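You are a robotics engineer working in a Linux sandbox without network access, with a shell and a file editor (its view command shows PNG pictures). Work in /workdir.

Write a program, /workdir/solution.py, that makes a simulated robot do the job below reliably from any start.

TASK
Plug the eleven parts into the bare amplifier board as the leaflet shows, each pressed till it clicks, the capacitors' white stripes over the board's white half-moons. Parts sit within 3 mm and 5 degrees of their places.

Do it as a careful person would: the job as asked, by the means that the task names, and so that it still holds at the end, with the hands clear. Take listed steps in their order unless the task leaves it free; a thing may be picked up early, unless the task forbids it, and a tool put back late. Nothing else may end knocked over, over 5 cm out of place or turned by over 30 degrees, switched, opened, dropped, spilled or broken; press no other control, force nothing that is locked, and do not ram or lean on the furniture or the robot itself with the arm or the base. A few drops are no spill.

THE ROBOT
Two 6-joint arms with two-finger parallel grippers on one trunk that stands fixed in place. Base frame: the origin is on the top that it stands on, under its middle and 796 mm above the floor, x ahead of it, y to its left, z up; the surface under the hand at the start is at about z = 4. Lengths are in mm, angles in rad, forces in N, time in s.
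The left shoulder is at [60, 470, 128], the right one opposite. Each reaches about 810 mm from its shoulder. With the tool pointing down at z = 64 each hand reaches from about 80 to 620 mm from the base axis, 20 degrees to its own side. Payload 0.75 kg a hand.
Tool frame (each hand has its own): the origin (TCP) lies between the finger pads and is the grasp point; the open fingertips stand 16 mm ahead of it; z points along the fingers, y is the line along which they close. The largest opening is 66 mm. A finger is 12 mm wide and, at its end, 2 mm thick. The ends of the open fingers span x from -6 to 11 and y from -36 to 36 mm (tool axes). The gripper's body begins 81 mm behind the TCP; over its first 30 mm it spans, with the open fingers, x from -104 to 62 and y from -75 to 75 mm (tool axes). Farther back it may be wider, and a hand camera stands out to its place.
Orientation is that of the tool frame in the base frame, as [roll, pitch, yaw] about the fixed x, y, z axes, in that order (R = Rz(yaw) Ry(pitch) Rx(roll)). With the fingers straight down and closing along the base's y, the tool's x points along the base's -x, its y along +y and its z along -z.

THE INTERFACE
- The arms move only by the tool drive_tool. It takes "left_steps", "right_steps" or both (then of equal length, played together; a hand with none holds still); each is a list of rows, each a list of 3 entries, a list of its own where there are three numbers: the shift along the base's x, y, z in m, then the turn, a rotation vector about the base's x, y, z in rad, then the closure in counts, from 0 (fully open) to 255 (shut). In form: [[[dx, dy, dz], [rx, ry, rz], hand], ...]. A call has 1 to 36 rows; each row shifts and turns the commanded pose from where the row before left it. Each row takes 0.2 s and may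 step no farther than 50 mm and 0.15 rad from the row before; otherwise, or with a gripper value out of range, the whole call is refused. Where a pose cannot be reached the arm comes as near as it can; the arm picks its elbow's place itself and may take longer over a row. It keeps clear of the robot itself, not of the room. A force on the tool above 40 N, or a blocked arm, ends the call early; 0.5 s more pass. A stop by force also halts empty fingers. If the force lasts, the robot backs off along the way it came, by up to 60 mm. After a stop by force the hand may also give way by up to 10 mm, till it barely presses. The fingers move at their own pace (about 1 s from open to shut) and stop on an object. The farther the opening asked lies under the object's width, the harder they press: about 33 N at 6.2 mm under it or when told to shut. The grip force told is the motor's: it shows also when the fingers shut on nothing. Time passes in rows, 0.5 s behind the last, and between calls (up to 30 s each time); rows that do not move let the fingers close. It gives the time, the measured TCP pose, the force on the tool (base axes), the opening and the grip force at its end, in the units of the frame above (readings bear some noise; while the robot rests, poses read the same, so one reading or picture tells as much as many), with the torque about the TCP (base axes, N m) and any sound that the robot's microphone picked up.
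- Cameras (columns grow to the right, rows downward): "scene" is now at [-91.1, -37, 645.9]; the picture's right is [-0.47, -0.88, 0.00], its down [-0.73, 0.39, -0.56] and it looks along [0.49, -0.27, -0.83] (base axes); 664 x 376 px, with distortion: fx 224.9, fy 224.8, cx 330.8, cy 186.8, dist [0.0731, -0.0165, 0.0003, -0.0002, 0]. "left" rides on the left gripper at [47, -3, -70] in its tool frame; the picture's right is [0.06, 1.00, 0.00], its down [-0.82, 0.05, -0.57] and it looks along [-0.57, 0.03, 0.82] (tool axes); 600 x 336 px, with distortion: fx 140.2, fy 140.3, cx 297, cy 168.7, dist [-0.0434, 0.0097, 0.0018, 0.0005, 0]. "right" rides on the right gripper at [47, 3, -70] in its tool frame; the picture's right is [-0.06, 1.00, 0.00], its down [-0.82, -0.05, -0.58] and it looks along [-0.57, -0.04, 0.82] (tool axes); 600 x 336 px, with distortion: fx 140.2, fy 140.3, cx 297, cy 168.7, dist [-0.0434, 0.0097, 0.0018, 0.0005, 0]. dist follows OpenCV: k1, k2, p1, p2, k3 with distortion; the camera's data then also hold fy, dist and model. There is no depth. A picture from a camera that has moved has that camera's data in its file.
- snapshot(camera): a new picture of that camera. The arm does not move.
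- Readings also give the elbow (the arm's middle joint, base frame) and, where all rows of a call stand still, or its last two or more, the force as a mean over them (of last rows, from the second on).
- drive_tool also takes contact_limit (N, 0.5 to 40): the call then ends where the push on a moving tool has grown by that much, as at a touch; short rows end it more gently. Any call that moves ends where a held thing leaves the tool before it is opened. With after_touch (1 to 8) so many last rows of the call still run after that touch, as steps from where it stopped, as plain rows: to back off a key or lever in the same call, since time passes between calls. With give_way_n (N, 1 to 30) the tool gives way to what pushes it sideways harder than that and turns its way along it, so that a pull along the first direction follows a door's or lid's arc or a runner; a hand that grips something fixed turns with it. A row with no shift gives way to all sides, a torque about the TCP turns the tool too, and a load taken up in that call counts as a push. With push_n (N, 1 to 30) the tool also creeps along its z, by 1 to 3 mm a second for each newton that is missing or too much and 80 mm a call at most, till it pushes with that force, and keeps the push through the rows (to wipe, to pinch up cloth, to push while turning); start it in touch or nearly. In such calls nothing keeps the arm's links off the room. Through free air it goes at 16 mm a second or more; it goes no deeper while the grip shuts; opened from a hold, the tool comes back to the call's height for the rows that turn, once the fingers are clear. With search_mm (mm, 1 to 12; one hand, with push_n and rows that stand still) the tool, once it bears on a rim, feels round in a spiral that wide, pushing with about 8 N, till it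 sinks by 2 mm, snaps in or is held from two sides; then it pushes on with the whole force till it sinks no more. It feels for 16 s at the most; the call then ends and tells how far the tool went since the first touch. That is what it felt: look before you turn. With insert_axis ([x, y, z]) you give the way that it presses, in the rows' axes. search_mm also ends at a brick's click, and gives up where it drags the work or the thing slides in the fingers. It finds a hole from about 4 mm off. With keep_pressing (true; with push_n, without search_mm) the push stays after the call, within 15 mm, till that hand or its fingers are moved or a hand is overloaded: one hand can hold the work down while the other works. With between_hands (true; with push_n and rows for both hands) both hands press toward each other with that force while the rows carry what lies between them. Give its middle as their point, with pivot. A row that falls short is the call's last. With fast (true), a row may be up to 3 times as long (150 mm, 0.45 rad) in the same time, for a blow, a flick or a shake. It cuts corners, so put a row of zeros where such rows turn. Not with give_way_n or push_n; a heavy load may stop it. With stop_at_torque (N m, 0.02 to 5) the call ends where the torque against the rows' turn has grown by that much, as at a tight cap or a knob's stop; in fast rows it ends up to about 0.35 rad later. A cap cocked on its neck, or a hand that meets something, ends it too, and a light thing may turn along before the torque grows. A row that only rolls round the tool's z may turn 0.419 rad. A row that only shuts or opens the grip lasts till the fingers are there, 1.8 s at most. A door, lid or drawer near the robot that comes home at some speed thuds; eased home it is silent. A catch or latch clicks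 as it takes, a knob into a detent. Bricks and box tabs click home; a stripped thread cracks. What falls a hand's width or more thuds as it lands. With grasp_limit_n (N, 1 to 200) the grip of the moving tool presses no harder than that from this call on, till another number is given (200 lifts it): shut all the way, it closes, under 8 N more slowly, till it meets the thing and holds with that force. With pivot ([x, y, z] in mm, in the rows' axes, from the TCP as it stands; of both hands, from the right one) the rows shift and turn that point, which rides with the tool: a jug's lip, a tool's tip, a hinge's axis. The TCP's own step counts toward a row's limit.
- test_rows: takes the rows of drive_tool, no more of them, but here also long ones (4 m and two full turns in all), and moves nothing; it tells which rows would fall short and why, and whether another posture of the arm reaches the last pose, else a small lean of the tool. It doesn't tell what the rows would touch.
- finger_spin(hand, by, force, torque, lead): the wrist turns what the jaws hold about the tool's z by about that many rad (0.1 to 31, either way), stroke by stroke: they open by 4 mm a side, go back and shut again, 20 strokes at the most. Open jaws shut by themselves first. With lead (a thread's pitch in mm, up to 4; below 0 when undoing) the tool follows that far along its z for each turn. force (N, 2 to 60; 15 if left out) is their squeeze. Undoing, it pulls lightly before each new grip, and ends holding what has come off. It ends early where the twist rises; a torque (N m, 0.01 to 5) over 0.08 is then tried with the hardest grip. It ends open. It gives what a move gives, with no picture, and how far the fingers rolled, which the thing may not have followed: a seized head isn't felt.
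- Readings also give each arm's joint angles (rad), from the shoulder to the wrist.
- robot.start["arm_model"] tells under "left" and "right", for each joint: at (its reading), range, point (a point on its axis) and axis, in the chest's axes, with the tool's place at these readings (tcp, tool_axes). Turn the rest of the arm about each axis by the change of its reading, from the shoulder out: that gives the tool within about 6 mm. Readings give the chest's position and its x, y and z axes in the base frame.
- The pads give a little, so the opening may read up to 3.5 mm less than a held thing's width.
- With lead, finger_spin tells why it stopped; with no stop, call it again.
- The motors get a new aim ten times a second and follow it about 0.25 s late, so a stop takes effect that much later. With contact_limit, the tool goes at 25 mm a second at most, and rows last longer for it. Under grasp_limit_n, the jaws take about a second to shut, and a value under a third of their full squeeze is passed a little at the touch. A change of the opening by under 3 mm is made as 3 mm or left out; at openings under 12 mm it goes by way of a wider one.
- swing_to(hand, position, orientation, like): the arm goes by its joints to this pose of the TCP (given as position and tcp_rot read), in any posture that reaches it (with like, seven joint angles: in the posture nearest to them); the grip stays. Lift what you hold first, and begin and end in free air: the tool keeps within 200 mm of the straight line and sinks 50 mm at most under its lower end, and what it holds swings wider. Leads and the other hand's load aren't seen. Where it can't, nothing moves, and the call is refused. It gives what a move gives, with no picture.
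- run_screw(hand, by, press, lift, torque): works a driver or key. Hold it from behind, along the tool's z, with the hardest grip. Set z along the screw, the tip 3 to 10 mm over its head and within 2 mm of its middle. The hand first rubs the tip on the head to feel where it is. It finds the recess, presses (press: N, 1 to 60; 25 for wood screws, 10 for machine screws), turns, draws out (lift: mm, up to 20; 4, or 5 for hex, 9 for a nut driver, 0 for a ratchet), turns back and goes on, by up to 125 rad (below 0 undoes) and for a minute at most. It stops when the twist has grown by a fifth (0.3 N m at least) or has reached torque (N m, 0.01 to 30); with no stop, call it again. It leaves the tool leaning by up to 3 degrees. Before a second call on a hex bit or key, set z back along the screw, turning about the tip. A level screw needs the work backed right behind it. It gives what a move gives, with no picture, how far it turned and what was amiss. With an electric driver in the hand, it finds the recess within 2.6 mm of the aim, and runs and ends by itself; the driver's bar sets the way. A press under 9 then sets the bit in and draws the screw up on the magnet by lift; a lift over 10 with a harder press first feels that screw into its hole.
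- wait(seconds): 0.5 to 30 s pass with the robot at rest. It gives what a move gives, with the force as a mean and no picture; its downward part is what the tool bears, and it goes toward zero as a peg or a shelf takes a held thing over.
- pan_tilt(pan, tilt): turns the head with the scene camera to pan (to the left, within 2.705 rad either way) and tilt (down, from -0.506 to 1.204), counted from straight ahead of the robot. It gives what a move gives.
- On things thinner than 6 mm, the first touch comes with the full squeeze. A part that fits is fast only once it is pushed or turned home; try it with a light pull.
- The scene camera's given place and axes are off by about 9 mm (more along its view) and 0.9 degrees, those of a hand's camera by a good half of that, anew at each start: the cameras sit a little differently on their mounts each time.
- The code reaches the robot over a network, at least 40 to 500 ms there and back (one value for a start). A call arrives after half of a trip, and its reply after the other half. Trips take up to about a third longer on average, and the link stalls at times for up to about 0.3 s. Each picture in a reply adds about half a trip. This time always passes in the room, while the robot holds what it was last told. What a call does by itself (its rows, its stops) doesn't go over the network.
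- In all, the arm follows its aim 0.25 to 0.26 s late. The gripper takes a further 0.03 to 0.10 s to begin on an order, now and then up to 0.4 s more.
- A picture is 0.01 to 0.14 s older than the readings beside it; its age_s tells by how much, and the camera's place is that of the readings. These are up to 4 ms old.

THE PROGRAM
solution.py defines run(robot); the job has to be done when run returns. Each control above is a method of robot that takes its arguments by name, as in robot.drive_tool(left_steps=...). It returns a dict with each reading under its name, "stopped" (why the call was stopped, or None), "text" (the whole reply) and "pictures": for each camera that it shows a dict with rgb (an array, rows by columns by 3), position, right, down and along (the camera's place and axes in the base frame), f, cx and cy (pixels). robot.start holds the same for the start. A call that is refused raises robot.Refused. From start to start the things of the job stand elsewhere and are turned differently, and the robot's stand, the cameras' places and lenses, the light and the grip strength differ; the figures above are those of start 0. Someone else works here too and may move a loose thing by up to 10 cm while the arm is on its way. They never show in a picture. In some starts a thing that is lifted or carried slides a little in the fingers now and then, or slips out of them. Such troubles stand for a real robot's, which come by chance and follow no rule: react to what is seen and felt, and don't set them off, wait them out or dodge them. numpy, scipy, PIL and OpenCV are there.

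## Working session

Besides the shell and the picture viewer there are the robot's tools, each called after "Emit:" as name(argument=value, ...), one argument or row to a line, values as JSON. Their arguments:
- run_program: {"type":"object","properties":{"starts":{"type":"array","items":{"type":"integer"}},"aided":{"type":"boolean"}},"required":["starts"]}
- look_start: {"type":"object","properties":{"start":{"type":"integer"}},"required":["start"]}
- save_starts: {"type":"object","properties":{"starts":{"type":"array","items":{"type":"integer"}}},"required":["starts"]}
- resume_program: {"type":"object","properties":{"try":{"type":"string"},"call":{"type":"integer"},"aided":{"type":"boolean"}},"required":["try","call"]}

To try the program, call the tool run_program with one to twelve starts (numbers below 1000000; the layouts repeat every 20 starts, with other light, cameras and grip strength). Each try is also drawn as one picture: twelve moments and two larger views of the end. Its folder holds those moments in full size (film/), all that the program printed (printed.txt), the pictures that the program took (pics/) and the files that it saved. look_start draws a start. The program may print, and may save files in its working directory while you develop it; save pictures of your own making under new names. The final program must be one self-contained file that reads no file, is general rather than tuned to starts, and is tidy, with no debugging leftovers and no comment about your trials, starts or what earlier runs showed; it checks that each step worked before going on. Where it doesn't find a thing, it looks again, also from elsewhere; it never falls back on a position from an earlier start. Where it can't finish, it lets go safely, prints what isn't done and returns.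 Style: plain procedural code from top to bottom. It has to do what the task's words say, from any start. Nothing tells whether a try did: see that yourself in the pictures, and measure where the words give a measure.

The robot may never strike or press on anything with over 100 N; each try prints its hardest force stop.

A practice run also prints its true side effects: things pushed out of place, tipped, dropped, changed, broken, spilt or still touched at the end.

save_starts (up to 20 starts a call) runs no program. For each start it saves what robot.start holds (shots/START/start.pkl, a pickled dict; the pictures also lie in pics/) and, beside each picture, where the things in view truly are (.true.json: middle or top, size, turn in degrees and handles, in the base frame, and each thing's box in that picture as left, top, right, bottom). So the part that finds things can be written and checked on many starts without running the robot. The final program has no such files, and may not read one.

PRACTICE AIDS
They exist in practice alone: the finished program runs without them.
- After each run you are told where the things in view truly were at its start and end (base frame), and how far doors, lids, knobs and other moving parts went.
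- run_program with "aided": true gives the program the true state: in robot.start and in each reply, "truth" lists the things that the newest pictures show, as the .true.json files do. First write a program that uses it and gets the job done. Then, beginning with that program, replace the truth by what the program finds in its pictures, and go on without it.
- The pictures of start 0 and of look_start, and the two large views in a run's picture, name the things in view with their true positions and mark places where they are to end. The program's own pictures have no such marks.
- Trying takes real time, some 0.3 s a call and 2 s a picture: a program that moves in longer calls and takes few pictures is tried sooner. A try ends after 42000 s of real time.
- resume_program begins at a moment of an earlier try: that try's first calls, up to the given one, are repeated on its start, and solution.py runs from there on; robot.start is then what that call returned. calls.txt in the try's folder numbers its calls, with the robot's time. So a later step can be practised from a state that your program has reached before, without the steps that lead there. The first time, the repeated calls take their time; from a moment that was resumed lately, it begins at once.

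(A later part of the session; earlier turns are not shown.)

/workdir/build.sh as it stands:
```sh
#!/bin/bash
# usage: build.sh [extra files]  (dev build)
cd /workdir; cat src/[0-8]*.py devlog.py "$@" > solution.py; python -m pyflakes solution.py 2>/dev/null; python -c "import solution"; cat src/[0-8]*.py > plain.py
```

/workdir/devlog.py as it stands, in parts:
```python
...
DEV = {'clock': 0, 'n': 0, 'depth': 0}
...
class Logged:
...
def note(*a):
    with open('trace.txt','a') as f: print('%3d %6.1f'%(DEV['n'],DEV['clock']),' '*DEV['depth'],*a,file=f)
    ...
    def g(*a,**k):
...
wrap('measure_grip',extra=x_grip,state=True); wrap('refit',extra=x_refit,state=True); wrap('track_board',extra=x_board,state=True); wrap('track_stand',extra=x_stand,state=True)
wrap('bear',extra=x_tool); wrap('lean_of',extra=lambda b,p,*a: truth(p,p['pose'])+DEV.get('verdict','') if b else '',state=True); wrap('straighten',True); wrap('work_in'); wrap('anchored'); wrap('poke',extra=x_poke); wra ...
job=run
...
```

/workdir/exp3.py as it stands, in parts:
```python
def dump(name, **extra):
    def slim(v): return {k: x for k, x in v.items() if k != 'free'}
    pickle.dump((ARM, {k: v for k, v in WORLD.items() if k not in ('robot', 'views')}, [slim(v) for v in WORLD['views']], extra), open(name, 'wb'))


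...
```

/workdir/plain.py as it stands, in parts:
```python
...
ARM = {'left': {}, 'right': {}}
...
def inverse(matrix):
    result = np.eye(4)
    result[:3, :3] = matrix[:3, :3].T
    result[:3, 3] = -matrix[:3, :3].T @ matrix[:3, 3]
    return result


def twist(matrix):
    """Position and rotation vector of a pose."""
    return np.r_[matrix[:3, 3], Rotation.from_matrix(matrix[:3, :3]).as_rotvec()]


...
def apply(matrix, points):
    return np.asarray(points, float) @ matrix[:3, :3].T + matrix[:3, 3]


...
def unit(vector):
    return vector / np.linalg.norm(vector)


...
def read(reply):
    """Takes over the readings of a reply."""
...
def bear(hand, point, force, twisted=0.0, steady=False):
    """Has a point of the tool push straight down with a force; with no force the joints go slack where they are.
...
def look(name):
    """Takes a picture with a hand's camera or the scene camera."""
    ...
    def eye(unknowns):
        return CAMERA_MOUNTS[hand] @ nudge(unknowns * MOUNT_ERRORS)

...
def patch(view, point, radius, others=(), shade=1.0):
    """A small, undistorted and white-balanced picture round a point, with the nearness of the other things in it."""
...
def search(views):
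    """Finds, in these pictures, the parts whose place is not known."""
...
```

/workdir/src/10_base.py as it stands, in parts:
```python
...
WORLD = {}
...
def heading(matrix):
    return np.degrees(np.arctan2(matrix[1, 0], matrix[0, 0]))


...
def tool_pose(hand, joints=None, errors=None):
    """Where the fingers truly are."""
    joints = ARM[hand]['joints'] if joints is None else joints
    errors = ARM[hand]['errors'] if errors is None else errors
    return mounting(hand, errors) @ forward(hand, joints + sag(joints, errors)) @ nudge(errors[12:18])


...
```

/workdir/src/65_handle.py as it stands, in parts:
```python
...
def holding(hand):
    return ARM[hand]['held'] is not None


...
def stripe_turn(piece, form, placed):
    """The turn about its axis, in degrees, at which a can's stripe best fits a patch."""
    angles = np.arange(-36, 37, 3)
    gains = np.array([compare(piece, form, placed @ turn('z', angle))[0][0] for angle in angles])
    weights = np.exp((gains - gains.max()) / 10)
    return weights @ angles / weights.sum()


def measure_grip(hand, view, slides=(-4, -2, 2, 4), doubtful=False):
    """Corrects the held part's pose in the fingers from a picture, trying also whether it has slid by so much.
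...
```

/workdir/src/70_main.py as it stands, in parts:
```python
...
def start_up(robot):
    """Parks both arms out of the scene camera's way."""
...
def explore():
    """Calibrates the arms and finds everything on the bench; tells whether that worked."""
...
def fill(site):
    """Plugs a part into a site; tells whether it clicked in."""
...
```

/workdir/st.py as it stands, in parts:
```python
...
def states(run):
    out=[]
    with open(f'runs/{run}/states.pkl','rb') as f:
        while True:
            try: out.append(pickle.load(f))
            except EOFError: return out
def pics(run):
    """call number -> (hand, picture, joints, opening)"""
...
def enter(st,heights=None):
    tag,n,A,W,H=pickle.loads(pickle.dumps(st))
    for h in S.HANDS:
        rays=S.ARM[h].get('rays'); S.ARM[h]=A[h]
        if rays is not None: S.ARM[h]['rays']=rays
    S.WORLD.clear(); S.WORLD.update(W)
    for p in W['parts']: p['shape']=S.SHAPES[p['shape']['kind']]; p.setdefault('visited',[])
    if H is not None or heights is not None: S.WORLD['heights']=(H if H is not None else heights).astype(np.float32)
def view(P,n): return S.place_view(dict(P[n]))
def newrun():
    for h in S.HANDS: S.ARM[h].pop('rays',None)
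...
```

```bash
cd /workdir; cat > v4.py <<'EOF'
import re,glob,numpy as np,sys
for d in sorted(glob.glob(sys.argv[1])):
    L=open(d+'/trace.txt').read().split('\n')
    cur=None; out=[]
    for l in L:
        m=re.search(r'> pick (\w+) ?@T\[.*?\]/(\d+)/(-?\d+)\?? (\w+) T\[(.*?)\]/(\d+)/(-?\d+)',l)
        if m: cur=[m[1][:3],m[2],m[4][0],l.split()[0],[]]; out.append(cur)
        m=re.search(r'measure_grip.*= None \[(.*?)\] \[(.*?)\] op ([\d.]+) +g([-\d.]+) m([\d.]+).*TR d\[(.*?)\] yaw (-?\d+) .*tilt (\d+)/(\d+)',l)
        if m and cur and len(cur[4])<2: cur[4].append((np.array(m[1].split(),float),np.array(m[6].split(),float),int(m[7]),int(m[8])-int(m[9]),float(m[3])))
    s=[]
    for c in out:
        if len(c[4])<2: continue
        a,b=c[4]
        dyaw=b[2]-a[2] if c[1]=='0' else 0
        if np.linalg.norm(b[0])>1.5 or np.linalg.norm(b[1]-a[1])>2.6 or abs(dyaw)>4 or abs(b[3]-a[3])>3:
            s.append('%s%s/%s@%s fit%s d%s yaw%d tilt%d'%(c[0],c[1],c[2],c[3],b[0],(b[1]-a[1]).round(1),dyaw,b[3]-a[3]))
    print(d[5:].replace('start',''),len(out),' | '.join(s))
EOF
python v4.py 'runs/019_*' | cut -c1-330; echo; python v4.py 'runs/01[45]_*' | cut -c1-250
```

```text
019_160 16 blu0/r@377 fit[-0.3  0.  -0.2] d[ 0.7  0.3 -1. ] yaw14 tilt2
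019_163 15 blu89/r@324 fit[0. 0. 0.] d[-2.7  0.6  0.4] yaw0 tilt1 | blu90/r@351 fit[ 0.3 -0.1  0.2] d[ 2.6 -2.  -1.9] yaw0 tilt-1
019_164 18 ter0/r@78 fit[1.  0.  0.6] d[ 1.6  0.4 -3.1] yaw0 tilt1 | fil91/r@245 fit[1.4 0.2 0.8] d[-0.1 -0.4 -3. ] yaw0 tilt1 | cho0/r@322 fit[-0.1  0.  -0.1] d[ 0.6 -0.2 -1.3] yaw15 tilt0 | tra91/r@549 fit[ 1.4 -0.2  0.8] d[-1.3  0.  -3.9] yaw0 tilt4
019_167 16 ter0/r@73 fit[-0. -0. -0.] d[ 3.  -0.1 -0.9] yaw1 tilt0 | rel0/r@123 fit[0.1 0.  0. ] d[ 2.7  0.6 -0.6] yaw0 tilt1 | fil106/l@231 fit[-0.5  0.1 -0.3] d[11.3 -4.1  2.5] yaw0 tilt30 | cho0/r@336 fit[-0.3  0.1 -0.1] d[ 2.7  0.2 -1.1] yaw0 tilt0 | blu89/r@372 fit[0.2 0.1 0.1] d[-7.1  1.4  2.1] yaw0 tilt2
019_170 23 ter0/r@73 fit[-0.2  0.  -0.1] d[ 2.5 -0.2 -1.1] yaw0 tilt0 | ter0/r@98 fit[ 0.1 -0.1  0. ] d[-4.8  0.7  0.6] yaw0 tilt1 | rel0/r@122 fit[0.  0.1 0. ] d[ 3.5  0.7 -1.4] yaw-1 tilt1 | fil89/r@215 fit[ 0.8 -0.   0.4] d[-6.1 -3.  -0.1] yaw0 tilt0 | fil0/r@239 fit[-0.1  0.  -0.1] d[ 3.5 -0.9 -0.5] yaw0 tilt2 | cho0/r@263 f
019_173 16 ter0/r@73 fit[-0.1 -0.  -0.1] d[ 3.2  0.4 -0.4] yaw0 tilt0 | ter0/r@98 fit[-0.1  0.  -0. ] d[-3.8  0.4  1.1] yaw0 tilt0 | rel0/r@125 fit[0. 0. 0.] d[ 3.2 -0.4 -1.4] yaw0 tilt0 | rel0/r@155 fit[0.1 0.  0. ] d[-4.2 -0.3  0.2] yaw-1 tilt-1 | fil0/r@246 fit[ 0. -0.  0.] d[-2.6  0.4  0.8] yaw0 tilt0 | cho0/r@271 fit[ 0. -0
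019_174 15 ter0/r@73 fit[-0.1 -0.  -0. ] d[ 3.1 -0.2 -0.7] yaw0 tilt0 | ter0/r@98 fit[-0.2 -0.  -0.1] d[-3.7  1.3  0.3] yaw0 tilt0 | rel0/r@123 fit[-0.1  0.  -0.1] d[ 2.8  0.2 -0.9] yaw0 tilt0 | fil0/r@179 fit[0. 0. 0.] d[-3.   0.6  0.7] yaw-1 tilt0 | cho0/r@210 fit[ 0.2 -0.   0.1] d[ 4.   0.2 -0.2] yaw1 tilt0 | blu90/r@280 fit[
019_175 17 ter179/r@104 fit[-0. -0. -0.] d[ 2.5 -0.4  0.7] yaw0 tilt-1 | rel0/l@206 fit[-0.2 -0.  -0.1] d[ 4.5 -0.8 -1.4] yaw1 tilt0 | blu0/r@291 fit[ 0.1 -0.   0. ] d[4.2 2.4 2.1] yaw0 tilt0 | tra0/l@362 fit[-0.2 -0.  -0.1] d[ 3.6  0.5 -0.1] yaw0 tilt1
019_176 15 fil91/l@224 fit[ 0.2 -0.   0.1] d[-3.7 -1.4  0.9] yaw0 tilt0 | tra0/l@417 fit[-0. -0. -0.] d[ 2.5 -0.8 -0.5] yaw0 tilt0
019_178 16 blu89/r@258 fit[0.1 0.  0. ] d[2.4 0.3 2.3] yaw0 tilt-1
019_179 17 ter92/r@104 fit[ 2.6 -0.   1.4] d[ 2.6 -1.   1.6] yaw0 tilt3 | rel0/l@216 fit[0. 0. 0.] d[ 2.9  0.9 -1.2] yaw0 tilt0 | cho0/r@270 fit[-0.1  0.  -0.1] d[-0.3 -0.1 -0.8] yaw17 tilt-1 | blu0/r@428 fit[-0.2  0.  -0.1] d[-0.8  0.2 -0.8] yaw-10 tilt1
019_192 12 ter0/r@99 fit[0.3 0.  0.2] d[-2.4 -0.6 -1. ] yaw1 tilt0 | rel0/r@123 fit[-0.  0. -0.] d[ 3.7  0.2 -0.3] yaw-1 tilt0 | fil0/r@177 fit[0.1 0.  0. ] d[-2.6 -0.5  0.1] yaw0 tilt0 | cho0/r@208 fit[-0.2  0.  -0.1] d[ 2.6  0.4 -0.4] yaw0 tilt0 | blu0/l@249 fit[ 0.1 -0.   0. ] d[-0.6  1.6 -0.2] yaw-19 tilt0 | blu0/r@273 fit[-

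014_100 21 fil179/l@236 fit[-0.3  0.1 -0.3] d[ 0.6  2.  -3.4] yaw0 tilt0 | blu90/r@401 fit[-0.2  0.   0.2] d[-2.5  5.3  3.4] yaw0 tilt3
014_103 16 fil178/r@172 fit[-0.1 -0.1 -0.1] d[-0.6 -3.6 -4. ] yaw0 tilt-2 | fil89/r@202 fit[-0.1 -0.  -0.1] d[-1.7 -1.5 -2.1] yaw0 tilt0 | blu90/r@331 fit[ 0.1  0.1 -0.1] d[ 0.1 -2.1  3. ] yaw0 tilt1
014_104 29 fil91/l@355 fit[0.1 0.1 0. ] d[-5.4 -1.4  1.5] yaw0 tilt1 | blu89/l@463 fit[-0.1  0.1  0. ] d[ 0.  -2.7  0.3] yaw0 tilt0 | blu91/l@573 fit[-0.2 -0.   0.2] d[0.9 2.8 2.1] yaw0 tilt2
014_105 16 ter0/r@73 fit[-0.3 -0.  -0. ] d[ 3.1  0.4 -0.8] yaw0 tilt0 | ter0/r@99 fit[0.1 0.  0. ] d[-4.   0.8  0.6] yaw0 tilt0 | rel0/r@127 fit[ 0.1 -0.   0. ] d[ 3.3  0.4 -0.8] yaw0 tilt0 | cho0/r@211 fit[ 0.2 -0.   0. ] d[ 4.7  1.3 -0.7] yaw1 tilt
014_109 19 ter89/r@127 fit[ 0.1 -0.  -0.1] d[-6.1  1.5  2.6] yaw0 tilt0 | rel88/r@238 fit[ 0.1 -0.1 -0.1] d[-7.2  2.6  3.2] yaw0 tilt0 | blu91/r@423 fit[-0.3 -0.   0.3] d[-2.9  5.7  3.6] yaw0 tilt4 | coo0/r@541 fit[ 1.4  0.1 -0. ] d[ 0.1 -0.2 -3.4] y
014_110 14 ter0/r@73 fit[-0.2  0.  -0. ] d[ 2.8  0.7 -1.4] yaw-1 tilt0 | ter0/r@97 fit[ 0.3 -0.   0. ] d[-4.2 -0.2  0.1] yaw0 tilt0 | rel0/r@119 fit[0.1 0.  0. ] d[ 3.6 -0.5  0.1] yaw0 tilt0 | fil89/r@268 fit[ 0.1  0.1 -0.1] d[-7.6 -0.3  2.8] yaw0 ti
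014_111 23 ter0/r@73 fit[0.2 0.  0. ] d[ 5.1  0.1 -0.8] yaw1 tilt0 | ter0/r@97 fit[ 0.4  0.1 -0.1] d[-5.1  0.6 -0.1] yaw0 tilt0 | rel0/r@128 fit[ 0.1 -0.   0. ] d[ 6.9  0.2 -0.8] yaw1 tilt1 | rel89/l@156 fit[-0. -0.  0.] d[1.3 2.2 0.5] yaw0 tilt0 | r
014_114 10 ter0/r@97 fit[-0.4 -0.1 -0. ] d[-2.7 -0.8 -0.4] yaw0 tilt0 | fil0/r@181 fit[ 0.1 -0.1  0. ] d[-3.  -0.3  0.2] yaw1 tilt0 | cho0/r@204 fit[-0.1  0.  -0. ] d[2.5 0.6 0.4] yaw1 tilt0 | coo0/r@329 fit[-0.1 -0.  -0. ] d[ 2.6  0.  -0.2] yaw0 til
014_115 18 ter179/r@104 fit[-0.1  0.   0.1] d[ 3.8 -0.1  2. ] yaw0 tilt-1 | ter90/r@126 fit[-0. -0.  0.] d[-0.2  3.7  2.2] yaw0 tilt1 | rel0/l@209 fit[ 0.1 -0.  -0. ] d[ 3.4  0.1 -0.7] yaw0 tilt-1 | blu0/r@301 fit[ 0.1  0.  -0.1] d[5.3 4.7 1.1] yaw0 
014_116 16 fil179/r@176 fit[-2.  -0.1  2. ] d[ 1.5 -0.6  3.2] yaw0 tilt-2 | fil90/l@205 fit[ 0.2  0.  -0.3] d[-2.5 -1.5  1.8] yaw0 tilt0 | blu94/l@287 fit[-0.4  0.   0. ] d[-2.4 -1.5 -0.3] yaw0 tilt0 | blu92/r@310 fit[-0.1 -0.   0.1] d[0.5 9.9 6.2] y
014_118 16 ter0/r@73 fit[ 0.8  0.1 -0. ] d[ 0.2 -0.9 -3.8] yaw0 tilt0 | rel0/l@155 fit[ 0.2  0.  -0. ] d[ 1.8  0.7 -2. ] yaw0 tilt0 | blu91/l@308 fit[-1.7  0.1  1.8] d[0.3 3.8 2.6] yaw0 tilt3 | tal90/r@545 fit[-0.2  0.   0.2] d[-1.3  2.7  1.3] yaw0 t
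014_119 18 ter91/r@103 fit[-1.4 -0.   1.5] d[3.8 0.  3.8] yaw0 tilt2 | rel0/l@184 fit[ 0.3 -0.  -0.1] d[ 3.  -0.2 -1. ] yaw1 tilt0
015_120 16 cho0/r@288 fit[-0.2 -0.  -0.1] d[ 2.3  0.  -1.9] yaw0 tilt0
015_123 21 fil89/l@286 fit[0.2 0.  0.1] d[-3.8 -0.5  2.2] yaw0 tilt0 | blu90/r@406 fit[-0.   0.1 -0. ] d[-3.2  1.2  0.6] yaw0 tilt0 | blu1/r@459 fit[ 0.4 -0.   0.2] d[ 1.9  0.  -3. ] yaw0 tilt0
015_124 21 fil91/r@245 fit[-0.1  0.  -0. ] d[ 4.2  1.  -0.1] yaw0 tilt0 | coo0/r@431 fit[-4.  -0.  -2.3] d[-17.5   0.2  -3. ] yaw0 tilt0
015_127 16 ter0/r@73 fit[-0.1  0.  -0. ] d[ 2.5  0.1 -1.1] yaw1 tilt0 | ter0/r@97 fit[-0.3  0.  -0.2] d[-2.7 -0.5 -0.1] yaw0 tilt1 | rel0/r@121 fit[-0.  0. -0.] d[ 2.2 -0.4 -1.5] yaw0 tilt0 | fil112/l@188 fit[0.1 0.2 0.1] d[ 9.8 -3.2  0.9] yaw0 tilt4
015_128 18 ter0/r@74 fit[-0.2  0.  -0.1] d[-2.8 -0.4 -0.1] yaw0 tilt0 | ter91/r@97 fit[ 0.2 -0.   0.1] d[-0.7 -2.5 -1.8] yaw0 tilt0 | ter90/r@121 fit[0.1 0.  0. ] d[-1.5  3.6  0.9] yaw0 tilt0 | ter0/r@144 fit[-0.1  0.  -0. ] d[ 3.3 -0.7 -0.3] yaw0 ti
015_129 18 ter89/r@128 fit[0. 0. 0.] d[-3.8  0.7  1.2] yaw0 tilt0 | rel88/r@239 fit[0.2 0.  0.1] d[-4.  -0.7  0.8] yaw0 tilt0
015_130 17 ter0/r@73 fit[-0.1 -0.  -0.1] d[ 3.2  0.2 -0.9] yaw-1 tilt0 | ter0/r@97 fit[-0.1 -0.  -0. ] d[-4.9  1.3  0.6] yaw0 tilt0 | rel0/r@121 fit[-0.  0. -0.] d[ 3.3 -0.3 -0.3] yaw0 tilt0 | rel0/l@151 fit[ 1.3 -0.   0.7] d[-0.6  0.1 -2.9] yaw-1 ti
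015_131 17 ter0/r@73 fit[-0.1 -0.  -0.1] d[ 5.4  0.  -1.7] yaw0 tilt0 | ter0/r@98 fit[0.2 0.  0.1] d[-5.5  1.2 -0.1] yaw0 tilt0 | rel0/r@134 fit[-0.2  0.  -0.1] d[ 6.8 -0.6 -0.5] yaw0 tilt0 | rel89/r@221 fit[ 0.2 -0.   0.1] d[-14.   -3.6   1.9] yaw0 
015_134 18 rel0/r@121 fit[0.8 0.  0.4] d[ 3.2  0.9 -0.9] yaw0 tilt1 | fil0/r@183 fit[ 0. -0.  0.] d[-2.8 -1.1  0. ] yaw0 tilt-1 | cho0/r@206 fit[-0.3 -0.  -0.1] d[ 3.6  1.  -1.2] yaw-1 tilt0 | blu90/r@259 fit[-0.4  0.  -0.2] d[-6.2  1.2  0.1] yaw0 ti
015_135 17 rel0/l@221 fit[-0.1  0.1 -0.1] d[ 3.3 -0.3 -1.2] yaw0 tilt0 | tra0/l@406 fit[-0. -0. -0.] d[ 2.4  0.1 -1.1] yaw0 tilt0 | tal0/r@574 fit[ 0.1 -0.1  0.1] d[-2.4  1.2  0.7] yaw0 tilt2
015_136 15 
015_137 15 ter0/r@79 fit[-0. -0. -0.] d[ 4.5 -0.5 -0.1] yaw0 tilt1 | ter77/l@102 fit[-0.1  0.1 -0.1] d[4.4 1.2 1.9] yaw0 tilt0 | ter0/r@129 fit[-0.3 -0.  -0.2] d[-4.2  0.2 -0.2] yaw-1 tilt2 | rel0/r@152 fit[0.1 0.  0. ] d[ 5.5  0.4 -0.7] yaw0 tilt0 |
```

```bash
cd /workdir
cat > v5.py <<'EOF'
from st import *
import re,glob,sys
rows=[]
for d in sorted(glob.glob('runs/019_*')):
    R=d[5:]; newrun(); ss=states(R); P=pics(R)
    tr={}
    for l in open(d+'/trace.txt'):
        m=re.search(r'^ *(\d+) .*measure_grip.*= None \[(.*?)\] \[(.*?)\].*TR d\[(.*?)\] yaw (-?\d+) .*tilt (\d+)/(\d+)',l)
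        if m: tr[int(m[1])]=(int(m[5]),int(m[6]),int(m[7]),np.array(m[3].split(),float)[2])
    for s in ss:
        if s[0]!='measure_grip' or s[1] not in tr or s[1] not in P: continue
        enter(s); v=view(P,s[1]); h=v['hand']; part=S.ARM[h]['held']
        if part is None or part['shape']['kind'] not in S.STRIPED or tr[s[1]][2]>20: continue
        form=part['shape']; eye=S.ARM[h]['eye']; before=part['in hand'].copy()
        S.measure_grip(h,v); placed=part['in hand']
        middle=S.apply(placed,form['middle']); piece=S.patch(dict(v,camera=eye),middle,np.linalg.norm(form['size'])/2+14,shade=.35)
        facing=S.unit(eye[:3,3]-middle)@placed[:3,2]
        own=np.degrees(S.twist(S.inverse(before)@placed)[5])
        true=tr[s[1]][0]+tr[s[1]][3]-own   # error of the pose used here
        side=np.degrees(np.arctan2(*(placed[:3,:3].T@(eye[:3,3]-middle))[1::-1]))
        rows.append((int(R[-3:]),s[1],form['kind'][0],part['straight'],round(facing,2),round(side),round(true,1),round(S.stripe_turn(piece,form,placed),1),round(float(S.apply(v['tool']@placed,(0,0,0))[2]))))
pickle.dump(rows,open('v5.pkl','wb'))
last=None
for r in rows:
    key=(r[0],r[2],r[5]//20)
    if key!=last: print('\n%d %s st%d f%.2f side%d:'%(r[0],r[2],r[3],r[4],r[5]),end='')
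    last=key; print(' %.0f>%.0f'%(r[6],r[7]),end='')
EOF
time python v5.py
```

```text
160 b st0 f0.96 side-76: -7>-0 -3>0
160 b st0 f0.85 side-92: 3>-2 13>6 13>13
160 t st1 f0.68 side-113: -1>3 -1>3 -11>-6 -3>-5 -6>-2 -6>-1
160 t st1 f0.87 side-93: -1>0 -1>2 -12>-4 1>-9 -3>-2 -4>1
163 b st0 f0.95 side-87: -6>2 -1>2 -4>-4 -8>-3
163 b st0 f0.72 side-102: -5>-24
163 t st1 f0.88 side-54: 0>-3 0>-3 0>-3
163 t st1 f0.86 side-99: -0>0 -0>1 -0>3
164 b st0 f0.96 side-155: 2>-1 1>-2
164 b st0 f0.86 side-98: -7>4
164 b st0 f0.86 side-101: -12>-2 -12>-3
164 t st1 f0.88 side-93: 1>1 -0>3 1>4
164 t st1 f0.66 side-113: -0>3 -0>3 -0>3
167 b st0 f0.94 side-94: -13>0 -6>-0 1>-0 -1>-4 -1>0
167 t st1 f0.89 side-93: 1>4 2>4 1>5 -2>-0 -2>0 -2>-3
170 b st0 f0.95 side-85: -2>-2 -10>0 2>2 -4>-2 13>13
170 t st1 f0.88 side-53: -1>-4 -1>-6 -1>-6
170 t st1 f0.71 side-115: -1>4 -16>-12 -15>-17 6>-15 -5>-1 -4>-3
173 b st0 f0.95 side-84: -9>2 -7>2 2>2 -5>1 -7>-3
173 t st1 f0.89 side85: -1>-10 -2>-2 -8>-6
173 t st1 f0.89 side-97: -0>0 -1>2 -1>3
174 b st0 f0.96 side-96: 32>12
174 b st0 f0.96 side-101: 29>15 38>2 -9>23
174 b st0 f0.96 side-138: -35>5
174 b st0 f0.96 side110: -5>-0 3>-1
174 b st0 f0.86 side-96: -3>-0 -5>1 -7>-3
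174 t st1 f0.84 side88: 2>4 3>5 3>2
174 t st1 f0.66 side-114: -4>-0 -3>0 -3>0
175 b st1 f0.52 side60: 0>-8 0>-2 0>-20
175 b st1 f0.89 side-103: -0>3 -0>4 -0>5
175 t st1 f0.89 side-58: 0>-3 1>-3 0>-3
175 t st0 f0.94 side-102: 4>0 -1>-1 -13>0 -2>-1 0>-0
176 b st0 f0.93 side-74: -5>7 -4>2
176 b st0 f0.90 side-101: -11>2 -4>-1
176 b st0 f0.90 side-97: 5>-1
176 t st1 f0.73 side-114: -0>3 -0>3 -0>3
176 t st1 f0.91 side-98: -1>3 -1>2 -1>3
178 b st0 f0.95 side-135: -11>-0 -2>-1
178 b st0 f0.71 side-95: 1>-20 -1>3
178 b st0 f0.71 side-101: -10>-1
178 t st1 f0.89 side-95: -1>1 -0>5 -0>4
178 t st0 f0.94 side-37: 3>0 4>0
178 t st0 f0.87 side-95: -3>2 -1>-1 -1>0
179 b st0 f0.96 side-90: -4>1 3>2 1>-1 -8>-6 -14>-8 -5>-4 -11>-4 -8>-10
179 t st1 f0.87 side-97: 1>3 -0>2 1>2
179 t st1 f0.68 side-113: 1>4 1>4 1>3
192 b st1 f0.96 side-74: -1>-2 -20>-21 -20>-20
192 b st1 f0.85 side-97: 3>14 15>22 16>21 -15>16
192 b st1 f0.85 side-110: -1>2 -1>3
192 t st1 f0.67 side-138: -1>3 -1>3 -1>3
192 t st1 f0.87 side-97: -1>1 -0>2 -1>-0
real	1m33.950s
user	1m32.605s
sys	0m1.292s
```

```bash
cd /workdir; grep -n "JOINT_STIFFNESS\|JOINT_PLAY\|JOINT_DROOP" src/10_base.py; grep -n "^def heading" -A4 src/10_base.py; cat > exp9.py <<'EOF'


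def sweep_test(hand,steps,force):
    part=ARM[hand]['held']; y0=heading(tool_pose(hand)); out=[]
    for a in steps:
        if not holding(hand): break
        bear(hand,part['in hand'][:3,3],force,a,steady=True)
        t=[t for t in DEV['last']['truth'] if 'choke' in t['name']] if isinstance(DEV['last']['truth'],list) else [t for t in DEV['last']['truth']['things'] if 'choke' in t['name']]
        out.append('%+d:%.1f/%.2f/%s'%(a,(heading(tool_pose(hand))-y0+180)%360-180,ARM[hand]['torque'],round(t[0]['yaw']%180-90) if t else '?'))
    note('SWEEP',force,WORLD['snaps'],' '.join(out))
_feel=feel_in
def feel_in(hand,place):
    r=_feel(hand,place)
    if r and place['kind']=='board':
        sweep_test(hand,[5]*5+[-5]*9+[5]*4,6)
        sweep_test(hand,[9]*3+[-9]*5+[9]*2,4)
    return r
_let=let_go
def let_go(hand):
    if WORLD['snaps']: sweep_test(hand,[7]*4+[-7]*6+[7]*2,4)
    _let(hand)
def job(robot):
    start_up(robot); explore(); fill(5); look('right')
EOF
./build.sh exp9.py
```

```text
96:JOINT_PLAY = np.array([[1.9, 3, 4, 2.5, 3, 3.2], [0, 11.5, 4.5, 0, 0, 0]]) / 1000
97:JOINT_DROOP = np.array([0, 21.5, 8, 7, 5, 0]) / 1000
98:JOINT_STIFFNESS = np.array([200, 270, 227, 200, 200, 200]) * 1000  # N mm a rad
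63:def heading(matrix):
64-    return np.degrees(np.arctan2(matrix[1, 0], matrix[0, 0]))
65-
66-
67-def unit(vector):
```

Emit:
run_program(
  starts=[164,179,163,176],
  aided=true,
)

```text
start 164: the program ran to its end; ended at 698 s after 318 calls; force stops 0; side effects: none; picture: runs/020_start164/film.png
truly, at the start (base frame, mm): bare amplifier board in its holder middle [357.0, -105.0, 16.0], turned -90.0 degrees; yellow transformer middle [274.0, 27.0, 12.0], turned -105.0 degrees; tall black striped capacitor middle [389.0, -260.0, 29.0], turned 90.0 degrees; tall black striped capacitor middle [387.0, 45.0, 29.0], turned -90.0 degrees; upright cooling block middle [390.0, -360.0, 27.0], turned -90.0 degrees; copper choke coil middle [390.0, -310.0, 23.0], turned -90.0 degrees; red film capacitor middle [332.0, 5.0, 10.0], turned -103.0 degrees; short blue striped capacitor middle [385.0, 11.0, 10.0], turned -101.0 degrees; orange speaker relay middle [327.0, 145.0, 22.0], turned -90.0 degrees; orange speaker relay middle [329.0, -284.0, 22.0], turned -90.0 degrees; green terminal block middle [286.0, 71.0, 10.0], turned 95.0 degrees; green terminal block middle [330.0, -336.0, 21.0], turned -90.0 degrees; pink slotted parts stand middle [357.0, 95.0, 10.0], turned -90.0 degrees; amplifier leaflet middle [513.0, -37.0, 147.0], turned -90.0 degrees; red test probe middle [269.0, -64.0, 6.0], turned 87.0 degrees; black test probe middle [233.0, -49.0, 6.0], turned 91.0 degrees
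truly, at the end (base frame, mm): bare amplifier board in its holder middle [357.0, -105.0, 16.0], turned -90.0 degrees; yellow transformer middle [274.0, 27.0, 12.0], turned -105.0 degrees; tall black striped capacitor middle [387.0, -260.0, 29.0], turned 91.0 degrees; tall black striped capacitor middle [387.0, 46.0, 29.0], turned -90.0 degrees; upright cooling block middle [389.0, -360.0, 27.0], turned -89.0 degrees; copper choke coil middle [357.0, -47.0, 32.0], turned -82.0 degrees; red film capacitor middle [332.0, 5.0, 10.0], turned -103.0 degrees; short blue striped capacitor middle [385.0, 11.0, 10.0], turned -101.0 degrees; orange speaker relay middle [327.0, 146.0, 22.0], turned -90.0 degrees; orange speaker relay middle [328.0, -285.0, 22.0], turned -89.0 degrees; green terminal block middle [286.0, 71.0, 10.0], turned 95.0 degrees; green terminal block middle [328.0, -337.0, 21.0], turned -89.0 degrees; red test probe middle [269.0, -64.0, 6.0], turned 87.0 degrees; black test probe middle [233.0, -49.0, 6.0], turned 91.0 degrees; amplifier leaflet middle [513.0, -37.0, 147.0], turned -90.0 degrees; pink slotted parts stand middle [357.0, 96.0, 10.0], turned -90.0 degrees
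truly, parts that move: multimeter range dial turns from -120 (shut) to 80 (open) degrees: 0 at the start, 0 to 0 on the way, 0 at the end; desoldering pump plunger slides from 0 (shut) to 85 (open) mm: -0 at the start, -0 to -0 on the way, -0 at the end
fast 1 697

start 179: the program ran to its end; ended at 290 s after 139 calls; force stops 0; side effects: none; picture: runs/020_start179/film.png
truly, at the start (base frame, mm): bare amplifier board in its holder middle [357.0, -105.0, 16.0], turned -90.0 degrees; yellow transformer middle [387.0, 145.0, 25.0], turned -90.0 degrees; tall black striped capacitor middle [378.0, -248.0, 29.0], turned 90.0 degrees; tall black striped capacitor middle [387.0, 45.0, 29.0], turned -90.0 degrees; upright cooling block middle [378.0, -348.0, 27.0], turned -90.0 degrees; copper choke coil middle [378.0, -298.0, 23.0], turned -90.0 degrees; red film capacitor middle [327.0, 95.0, 23.0], turned -90.0 degrees; short blue striped capacitor middle [358.0, 5.0, 11.0], turned -10.0 degrees; orange speaker relay middle [327.0, 145.0, 22.0], turned -90.0 degrees; orange speaker relay middle [318.0, -272.0, 22.0], turned -90.0 degrees; green terminal block middle [281.0, 29.0, 6.0], turned -80.0 degrees; green terminal block middle [318.0, -324.0, 21.0], turned -90.0 degrees; pink slotted parts stand middle [357.0, 95.0, 10.0], turned -90.0 degrees; amplifier leaflet middle [513.0, -37.0, 147.0], turned -90.0 degrees; white slotted parts stand middle [348.0, -298.0, 10.0], turned -90.0 degrees; red test probe middle [269.0, -64.0, 6.0], turned 87.0 degrees
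truly, at the end (base frame, mm): bare amplifier board in its holder middle [357.0, -105.0, 16.0], turned -90.0 degrees; yellow transformer middle [387.0, 145.0, 25.0], turned -90.0 degrees; tall black striped capacitor middle [378.0, -248.0, 29.0], turned 90.0 degrees; tall black striped capacitor middle [387.0, 45.0, 29.0], turned -90.0 degrees; upright cooling block middle [378.0, -348.0, 27.0], turned -90.0 degrees; copper choke coil middle [357.0, -47.0, 32.0], turned -83.0 degrees; red film capacitor middle [327.0, 95.0, 23.0], turned -90.0 degrees; short blue striped capacitor middle [358.0, 5.0, 11.0], turned -10.0 degrees; orange speaker relay middle [327.0, 145.0, 22.0], turned -90.0 degrees; orange speaker relay middle [318.0, -272.0, 22.0], turned -90.0 degrees; green terminal block middle [281.0, 29.0, 6.0], turned -80.0 degrees; green terminal block middle [318.0, -324.0, 21.0], turned -90.0 degrees; red test probe middle [269.0, -64.0, 6.0], turned 87.0 degrees; black test probe middle [233.0, -49.0, 6.0], turned 91.0 degrees; amplifier leaflet middle [513.0, -37.0, 147.0], turned -90.0 degrees; pink slotted parts stand middle [357.0, 95.0, 10.0], turned -90.0 degrees
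truly, parts that move: multimeter range dial turns from -120 (shut) to 80 (open) degrees: 0 at the start, 0 to 0 on the way, 0 at the end
fast 1 289

start 163: the program ran to its end; ended at 291 s after 136 calls; force stops 0; side effects: none; picture: runs/020_start163/film.png
truly, at the start (base frame, mm): bare amplifier board in its holder middle [357.0, -205.0, 16.0], turned -90.0 degrees; yellow transformer middle [387.0, 45.0, 25.0], turned -90.0 degrees; tall black striped capacitor middle [380.0, -350.0, 29.0], turned 89.0 degrees; tall black striped capacitor middle [387.0, -55.0, 29.0], turned -90.0 degrees; upright cooling block middle [379.0, -450.0, 27.0], turned -91.0 degrees; copper choke coil middle [379.0, -400.0, 23.0], turned -91.0 degrees; red film capacitor middle [269.0, 32.0, 13.0], turned -99.0 degrees; short blue striped capacitor middle [239.0, -8.0, 7.0], turned 82.0 degrees; orange speaker relay middle [327.0, 45.0, 22.0], turned -90.0 degrees; orange speaker relay middle [320.0, -373.0, 22.0], turned -91.0 degrees; green terminal block middle [327.0, -55.0, 21.0], turned -90.0 degrees; green terminal block middle [319.0, -425.0, 21.0], turned -91.0 degrees; teal soldering iron middle [419.0, 400.0, 19.0], turned 0.0 degrees; multimeter range dial middle [363.0, -553.0, 42.0], turned to 0.0 degrees (shut -120.0, open 80.0); white slotted parts stand middle [349.0, -400.0, 10.0], turned -91.0 degrees; solder spool middle [471.0, -395.0, 26.0], turned -65.0 degrees
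truly, at the end (base frame, mm): bare amplifier board in its holder middle [357.0, -205.0, 16.0], turned -90.0 degrees; yellow transformer middle [387.0, 45.0, 25.0], turned -90.0 degrees; tall black striped capacitor middle [380.0, -350.0, 29.0], turned 89.0 degrees; tall black striped capacitor middle [387.0, -55.0, 29.0], turned -90.0 degrees; upright cooling block middle [379.0, -450.0, 27.0], turned -91.0 degrees; copper choke coil middle [357.0, -147.0, 32.0], turned -82.0 degrees; red film capacitor middle [269.0, 32.0, 13.0], turned -99.0 degrees; short blue striped capacitor middle [239.0, -8.0, 7.0], turned 82.0 degrees; orange speaker relay middle [327.0, 45.0, 22.0], turned -90.0 degrees; orange speaker relay middle [320.0, -373.0, 22.0], turned -91.0 degrees; green terminal block middle [327.0, -55.0, 21.0], turned -90.0 degrees; green terminal block middle [319.0, -425.0, 21.0], turned -91.0 degrees; red test probe middle [269.0, -164.0, 6.0], turned 87.0 degrees; black test probe middle [233.0, -149.0, 6.0], turned 91.0 degrees; amplifier leaflet middle [513.0, -137.0, 147.0], turned -90.0 degrees; pink slotted parts stand middle [357.0, -5.0, 10.0], turned -90.0 degrees
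truly, parts that move: multimeter range dial turns from -120 (shut) to 80 (open) degrees: 0 at the start, 0 to 0 on the way, 0 at the end
fast 1 290

start 176: the program ran to its end; ended at 287 s after 139 calls; force stops 0; side effects: none; picture: runs/020_start176/film.png
truly, at the start (base frame, mm): bare amplifier board in its holder middle [357.0, -105.0, 16.0], turned -90.0 degrees; yellow transformer middle [387.0, 145.0, 25.0], turned -90.0 degrees; tall black striped capacitor middle [387.0, -255.0, 29.0], turned 90.0 degrees; tall black striped capacitor middle [387.0, 45.0, 29.0], turned -90.0 degrees; upright cooling block middle [387.0, -355.0, 27.0], turned -90.0 degrees; copper choke coil middle [387.0, -305.0, 23.0], turned -90.0 degrees; red film capacitor middle [271.0, 39.0, 13.0], turned -102.0 degrees; short blue striped capacitor middle [355.0, 12.0, 11.0], turned 4.0 degrees; orange speaker relay middle [327.0, 145.0, 22.0], turned -90.0 degrees; orange speaker relay middle [327.0, -279.0, 22.0], turned -90.0 degrees; green terminal block middle [327.0, 45.0, 21.0], turned -90.0 degrees; green terminal block middle [327.0, -331.0, 21.0], turned -90.0 degrees; pink slotted parts stand middle [357.0, 95.0, 10.0], turned -90.0 degrees; red test probe middle [269.0, -64.0, 6.0], turned 87.0 degrees; black test probe middle [233.0, -49.0, 6.0], turned 91.0 degrees; amplifier leaflet middle [513.0, -37.0, 147.0], turned -90.0 degrees
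truly, at the end (base frame, mm): bare amplifier board in its holder middle [357.0, -105.0, 16.0], turned -90.0 degrees; yellow transformer middle [387.0, 145.0, 25.0], turned -90.0 degrees; tall black striped capacitor middle [387.0, -255.0, 29.0], turned 90.0 degrees; tall black striped capacitor middle [387.0, 45.0, 29.0], turned -90.0 degrees; upright cooling block middle [387.0, -355.0, 27.0], turned -90.0 degrees; copper choke coil middle [357.0, -47.0, 32.0], turned 95.0 degrees; red film capacitor middle [271.0, 39.0, 13.0], turned -102.0 degrees; short blue striped capacitor middle [355.0, 12.0, 11.0], turned 4.0 degrees; orange speaker relay middle [327.0, 145.0, 22.0], turned -90.0 degrees; orange speaker relay middle [327.0, -279.0, 22.0], turned -90.0 degrees; green terminal block middle [327.0, 45.0, 21.0], turned -90.0 degrees; green terminal block middle [327.0, -331.0, 21.0], turned -90.0 degrees; red test probe middle [269.0, -64.0, 6.0], turned 87.0 degrees; black test probe middle [233.0, -49.0, 6.0], turned 91.0 degrees; amplifier leaflet middle [513.0, -37.0, 147.0], turned -90.0 degrees; pink slotted parts stand middle [357.0, 95.0, 10.0], turned -90.0 degrees
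truly, parts that move: multimeter range dial turns from -120 (shut) to 80 (open) degrees: 0 at the start, 0 to 0 on the way, 0 at the end
fast 1 285
```

```bash
cd /workdir; ls; wc -l src/*.py; grep SWEEP runs/020_start*/trace.txt | cut -c1-900
```

```text
a1.py
b1.py
b2.py
b3.py
b4.py
b5.py
b6.py
b7.py
brd.py
build.sh
c_009_start12.pkl
c_009_start22.pkl
c_011_start41.pkl
c_011_start42.pkl
c_011_start44.pkl
c_011_start46.pkl
c_011_start47.pkl
c_011_start52.pkl
chk.py
crop.py
devlog.py
ds.py
dv.py
e1.py
e2.py
e3.py
e4.py
ed.py
exp1.py
exp2.py
exp3.py
exp4.py
exp5.py
exp6.py
exp7.py
exp8.py
exp9.py
exp_head.py
g1.py
g2.py
g3.py
g4.py
g5.py
g6.py
g7.pkl
g7.py
j1.py
j2.py
j3.py
j4.py
k1.png
k1.py
k2.py
k3.png
k3.py
k4.png
k4.py
k5.png
kin.py
m1.py
m2.py
m3.py
m4.py
mk_cases.py
mkres.py
mover.py
o1.txt
o2.txt
obs.pkl
p1.py
p10.py
p11.py
p12.py
p13.py
p14.py
p15.py
p16.py
p17.py
p18.py
p19.py
p2.py
p3.py
p4.py
p5.py
p6.py
p7.py
p8.py
p9.py
pics
pk.sh
plain.py
plain_old.py
plain_pre.py
ps.sh
q1.py
q10.py
q11.py
q2.py
q3.py
q4.py
q5.py
q6.py
q7.py
q8.py
q9.py
r1.py
r2.py
r3.py
r4.py
r5.py
res.py
roll2.pkl
roll3_0.pkl
roll3_1.pkl
runs
shots
solution.py
src
src_011
src_012
src_013
src_014
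src_015
src_016
src_old
st.py
start0
t1.py
t10.py
t11.py
t12.py
t13.py
t14.py
t15.py
t16.py
t17.py
t18.py
t19.py
t2.py
t20.py
t21.py
t22.py
t23.py
t24.py
t25.py
t26.py
t3.py
t4.py
t5.py
t6.py
t7.py
t8.py
t9.py
tq.sh
ts.pkl
tv.sh
tw.sh
u1.py
u10.py
u11.py
u12.py
u13.py
u14.py
u15.py
u16.py
u17.py
u18.py
u19.py
u2.py
u20.py
u21.py
u22.py
u23.py
u24.py
u3.py
u4.py
u5.py
u6.py
u7.py
u8.py
u9.py
v
v1.png
v1.py
v2.py
v3.py
v4.py
v5.pkl
v5.py
w22.pkl
w24.pkl
w28.pkl
w31.pkl
w40.pkl
w43.pkl
   209 src/10_base.py
   235 src/20_move.py
   394 src/30_see.py
   243 src/40_shapes.py
   555 src/50_find.py
   177 src/60_plan.py
   454 src/65_handle.py
   138 src/70_main.py
  2405 total
runs/020_start163/trace.txt:108  243.0    SWEEP 6 0 +5:4.5/-0.05/4 +5:9.0/-0.01/8 +5:12.5/-0.09/9 +5:17.0/-0.02/8 +5:20.5/-0.13/9 -5:15.8/0.07/4 -5:11.3/0.05/-1 -5:6.5/0.03/-5 -5:2.7/0.19/-9 -5:-0.8/0.27/-9 -5:-4.9/0.11/-9 -5:-8.7/0.17/-9 -5:-12.8/0.07/-9 -5:-16.4/0.17/-9 +5:-11.7/-0.05/-4 +5:-6.9/-0.01/1 +5:-2.5/0.00/5 +5:0.8/-0.19/9
runs/020_start163/trace.txt:118  263.5    SWEEP 4 0 +9:7.6/-0.16/9 +9:16.0/-0.07/8 +9:22.7/-0.24/9 -9:14.1/0.07/0 -9:5.7/0.09/-9 -9:-1.6/0.29/-9 -9:-9.2/0.19/-9 -9:-17.2/0.18/-9 +9:-8.4/0.02/0 +9:-0.1/-0.09/9
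runs/020_start164/trace.txt:291  656.0    SWEEP 6 0 +5:4.6/0.01/-3 +5:9.1/-0.03/1 +5:13.6/-0.01/6 +5:17.6/-0.12/9 +5:21.1/-0.19/9 -5:16.2/0.00/4 -5:11.7/0.01/-1 -5:6.8/0.02/-6 -5:3.1/0.18/-8 -5:-0.2/0.23/-8 -5:-4.0/0.13/-8 -5:-7.5/0.17/-8 -5:-11.2/0.10/-8 -5:-15.3/0.12/-8 +5:-10.5/-0.02/-3 +5:-6.0/-0.01/1 +5:-1.1/-0.01/6 +5:2.1/-0.25/8
runs/020_start164/trace.txt:301  675.4    SWEEP 4 0 +9:7.5/-0.18/8 +9:15.1/-0.14/8 +9:22.6/-0.22/8 -9:13.7/0.03/0 -9:5.2/0.08/-9 -9:-2.1/0.24/-9 -9:-10.2/0.13/-9 -9:-18.1/0.15/-9 +9:-9.5/-0.02/0 +9:-1.2/-0.02/8
runs/020_start176/trace.txt:111  238.9    SWEEP 6 0 +5:4.8/-0.03/5 +5:8.5/-0.20/9 +5:12.3/-0.19/9 +5:16.2/-0.15/9 +5:19.8/-0.14/9 -5:15.3/0.02/4 -5:10.6/0.02/-1 -5:5.9/0.02/-5 -5:2.2/0.19/-9 -5:-1.0/0.22/-9 -5:-5.5/0.06/-9 -5:-9.3/0.16/-9 -5:-13.8/0.02/-9 -5:-17.8/0.14/-9 +5:-13.2/-0.01/-4 +5:-8.5/-0.01/1 +5:-3.9/-0.05/5 +5:-0.5/-0.20/9
runs/020_start176/trace.txt:121  258.7    SWEEP 4 0 +9:7.2/-0.21/9 +9:15.4/-0.06/8 +9:22.6/-0.21/9 -9:13.9/0.02/0 -9:5.5/0.04/-9 -9:-2.0/0.20/-9 -9:-9.6/0.13/-9 -9:-17.3/0.12/-9 +9:-8.6/0.00/0 +9:-0.2/-0.09/9
runs/020_start179/trace.txt:110  243.1    SWEEP 6 0 +5:4.7/-0.05/4 +5:8.7/-0.15/8 +5:12.5/-0.11/9 +5:16.5/-0.13/9 +5:20.4/-0.17/9 -5:15.4/-0.02/4 -5:10.4/-0.04/-1 -5:5.5/-0.02/-6 -5:2.1/0.20/-8 -5:-1.3/0.23/-8 -5:-4.8/0.21/-8 -5:-8.5/0.14/-8 -5:-12.5/0.12/-8 -5:-16.3/0.11/-8 +5:-11.5/-0.04/-3 +5:-6.9/-0.04/1 +5:-2.4/-0.06/6 +5:1.0/-0.25/8
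runs/020_start179/trace.txt:120  263.7    SWEEP 4 0 +9:7.5/-0.18/8 +9:15.4/-0.13/8 +9:22.5/-0.22/8 -9:13.5/-0.01/-1 -9:5.8/0.17/-8 -9:-1.5/0.22/-8 -9:-8.9/0.20/-8 -9:-16.4/0.22/-8 +9:-7.2/-0.01/1 +9:0.6/-0.21/8
```

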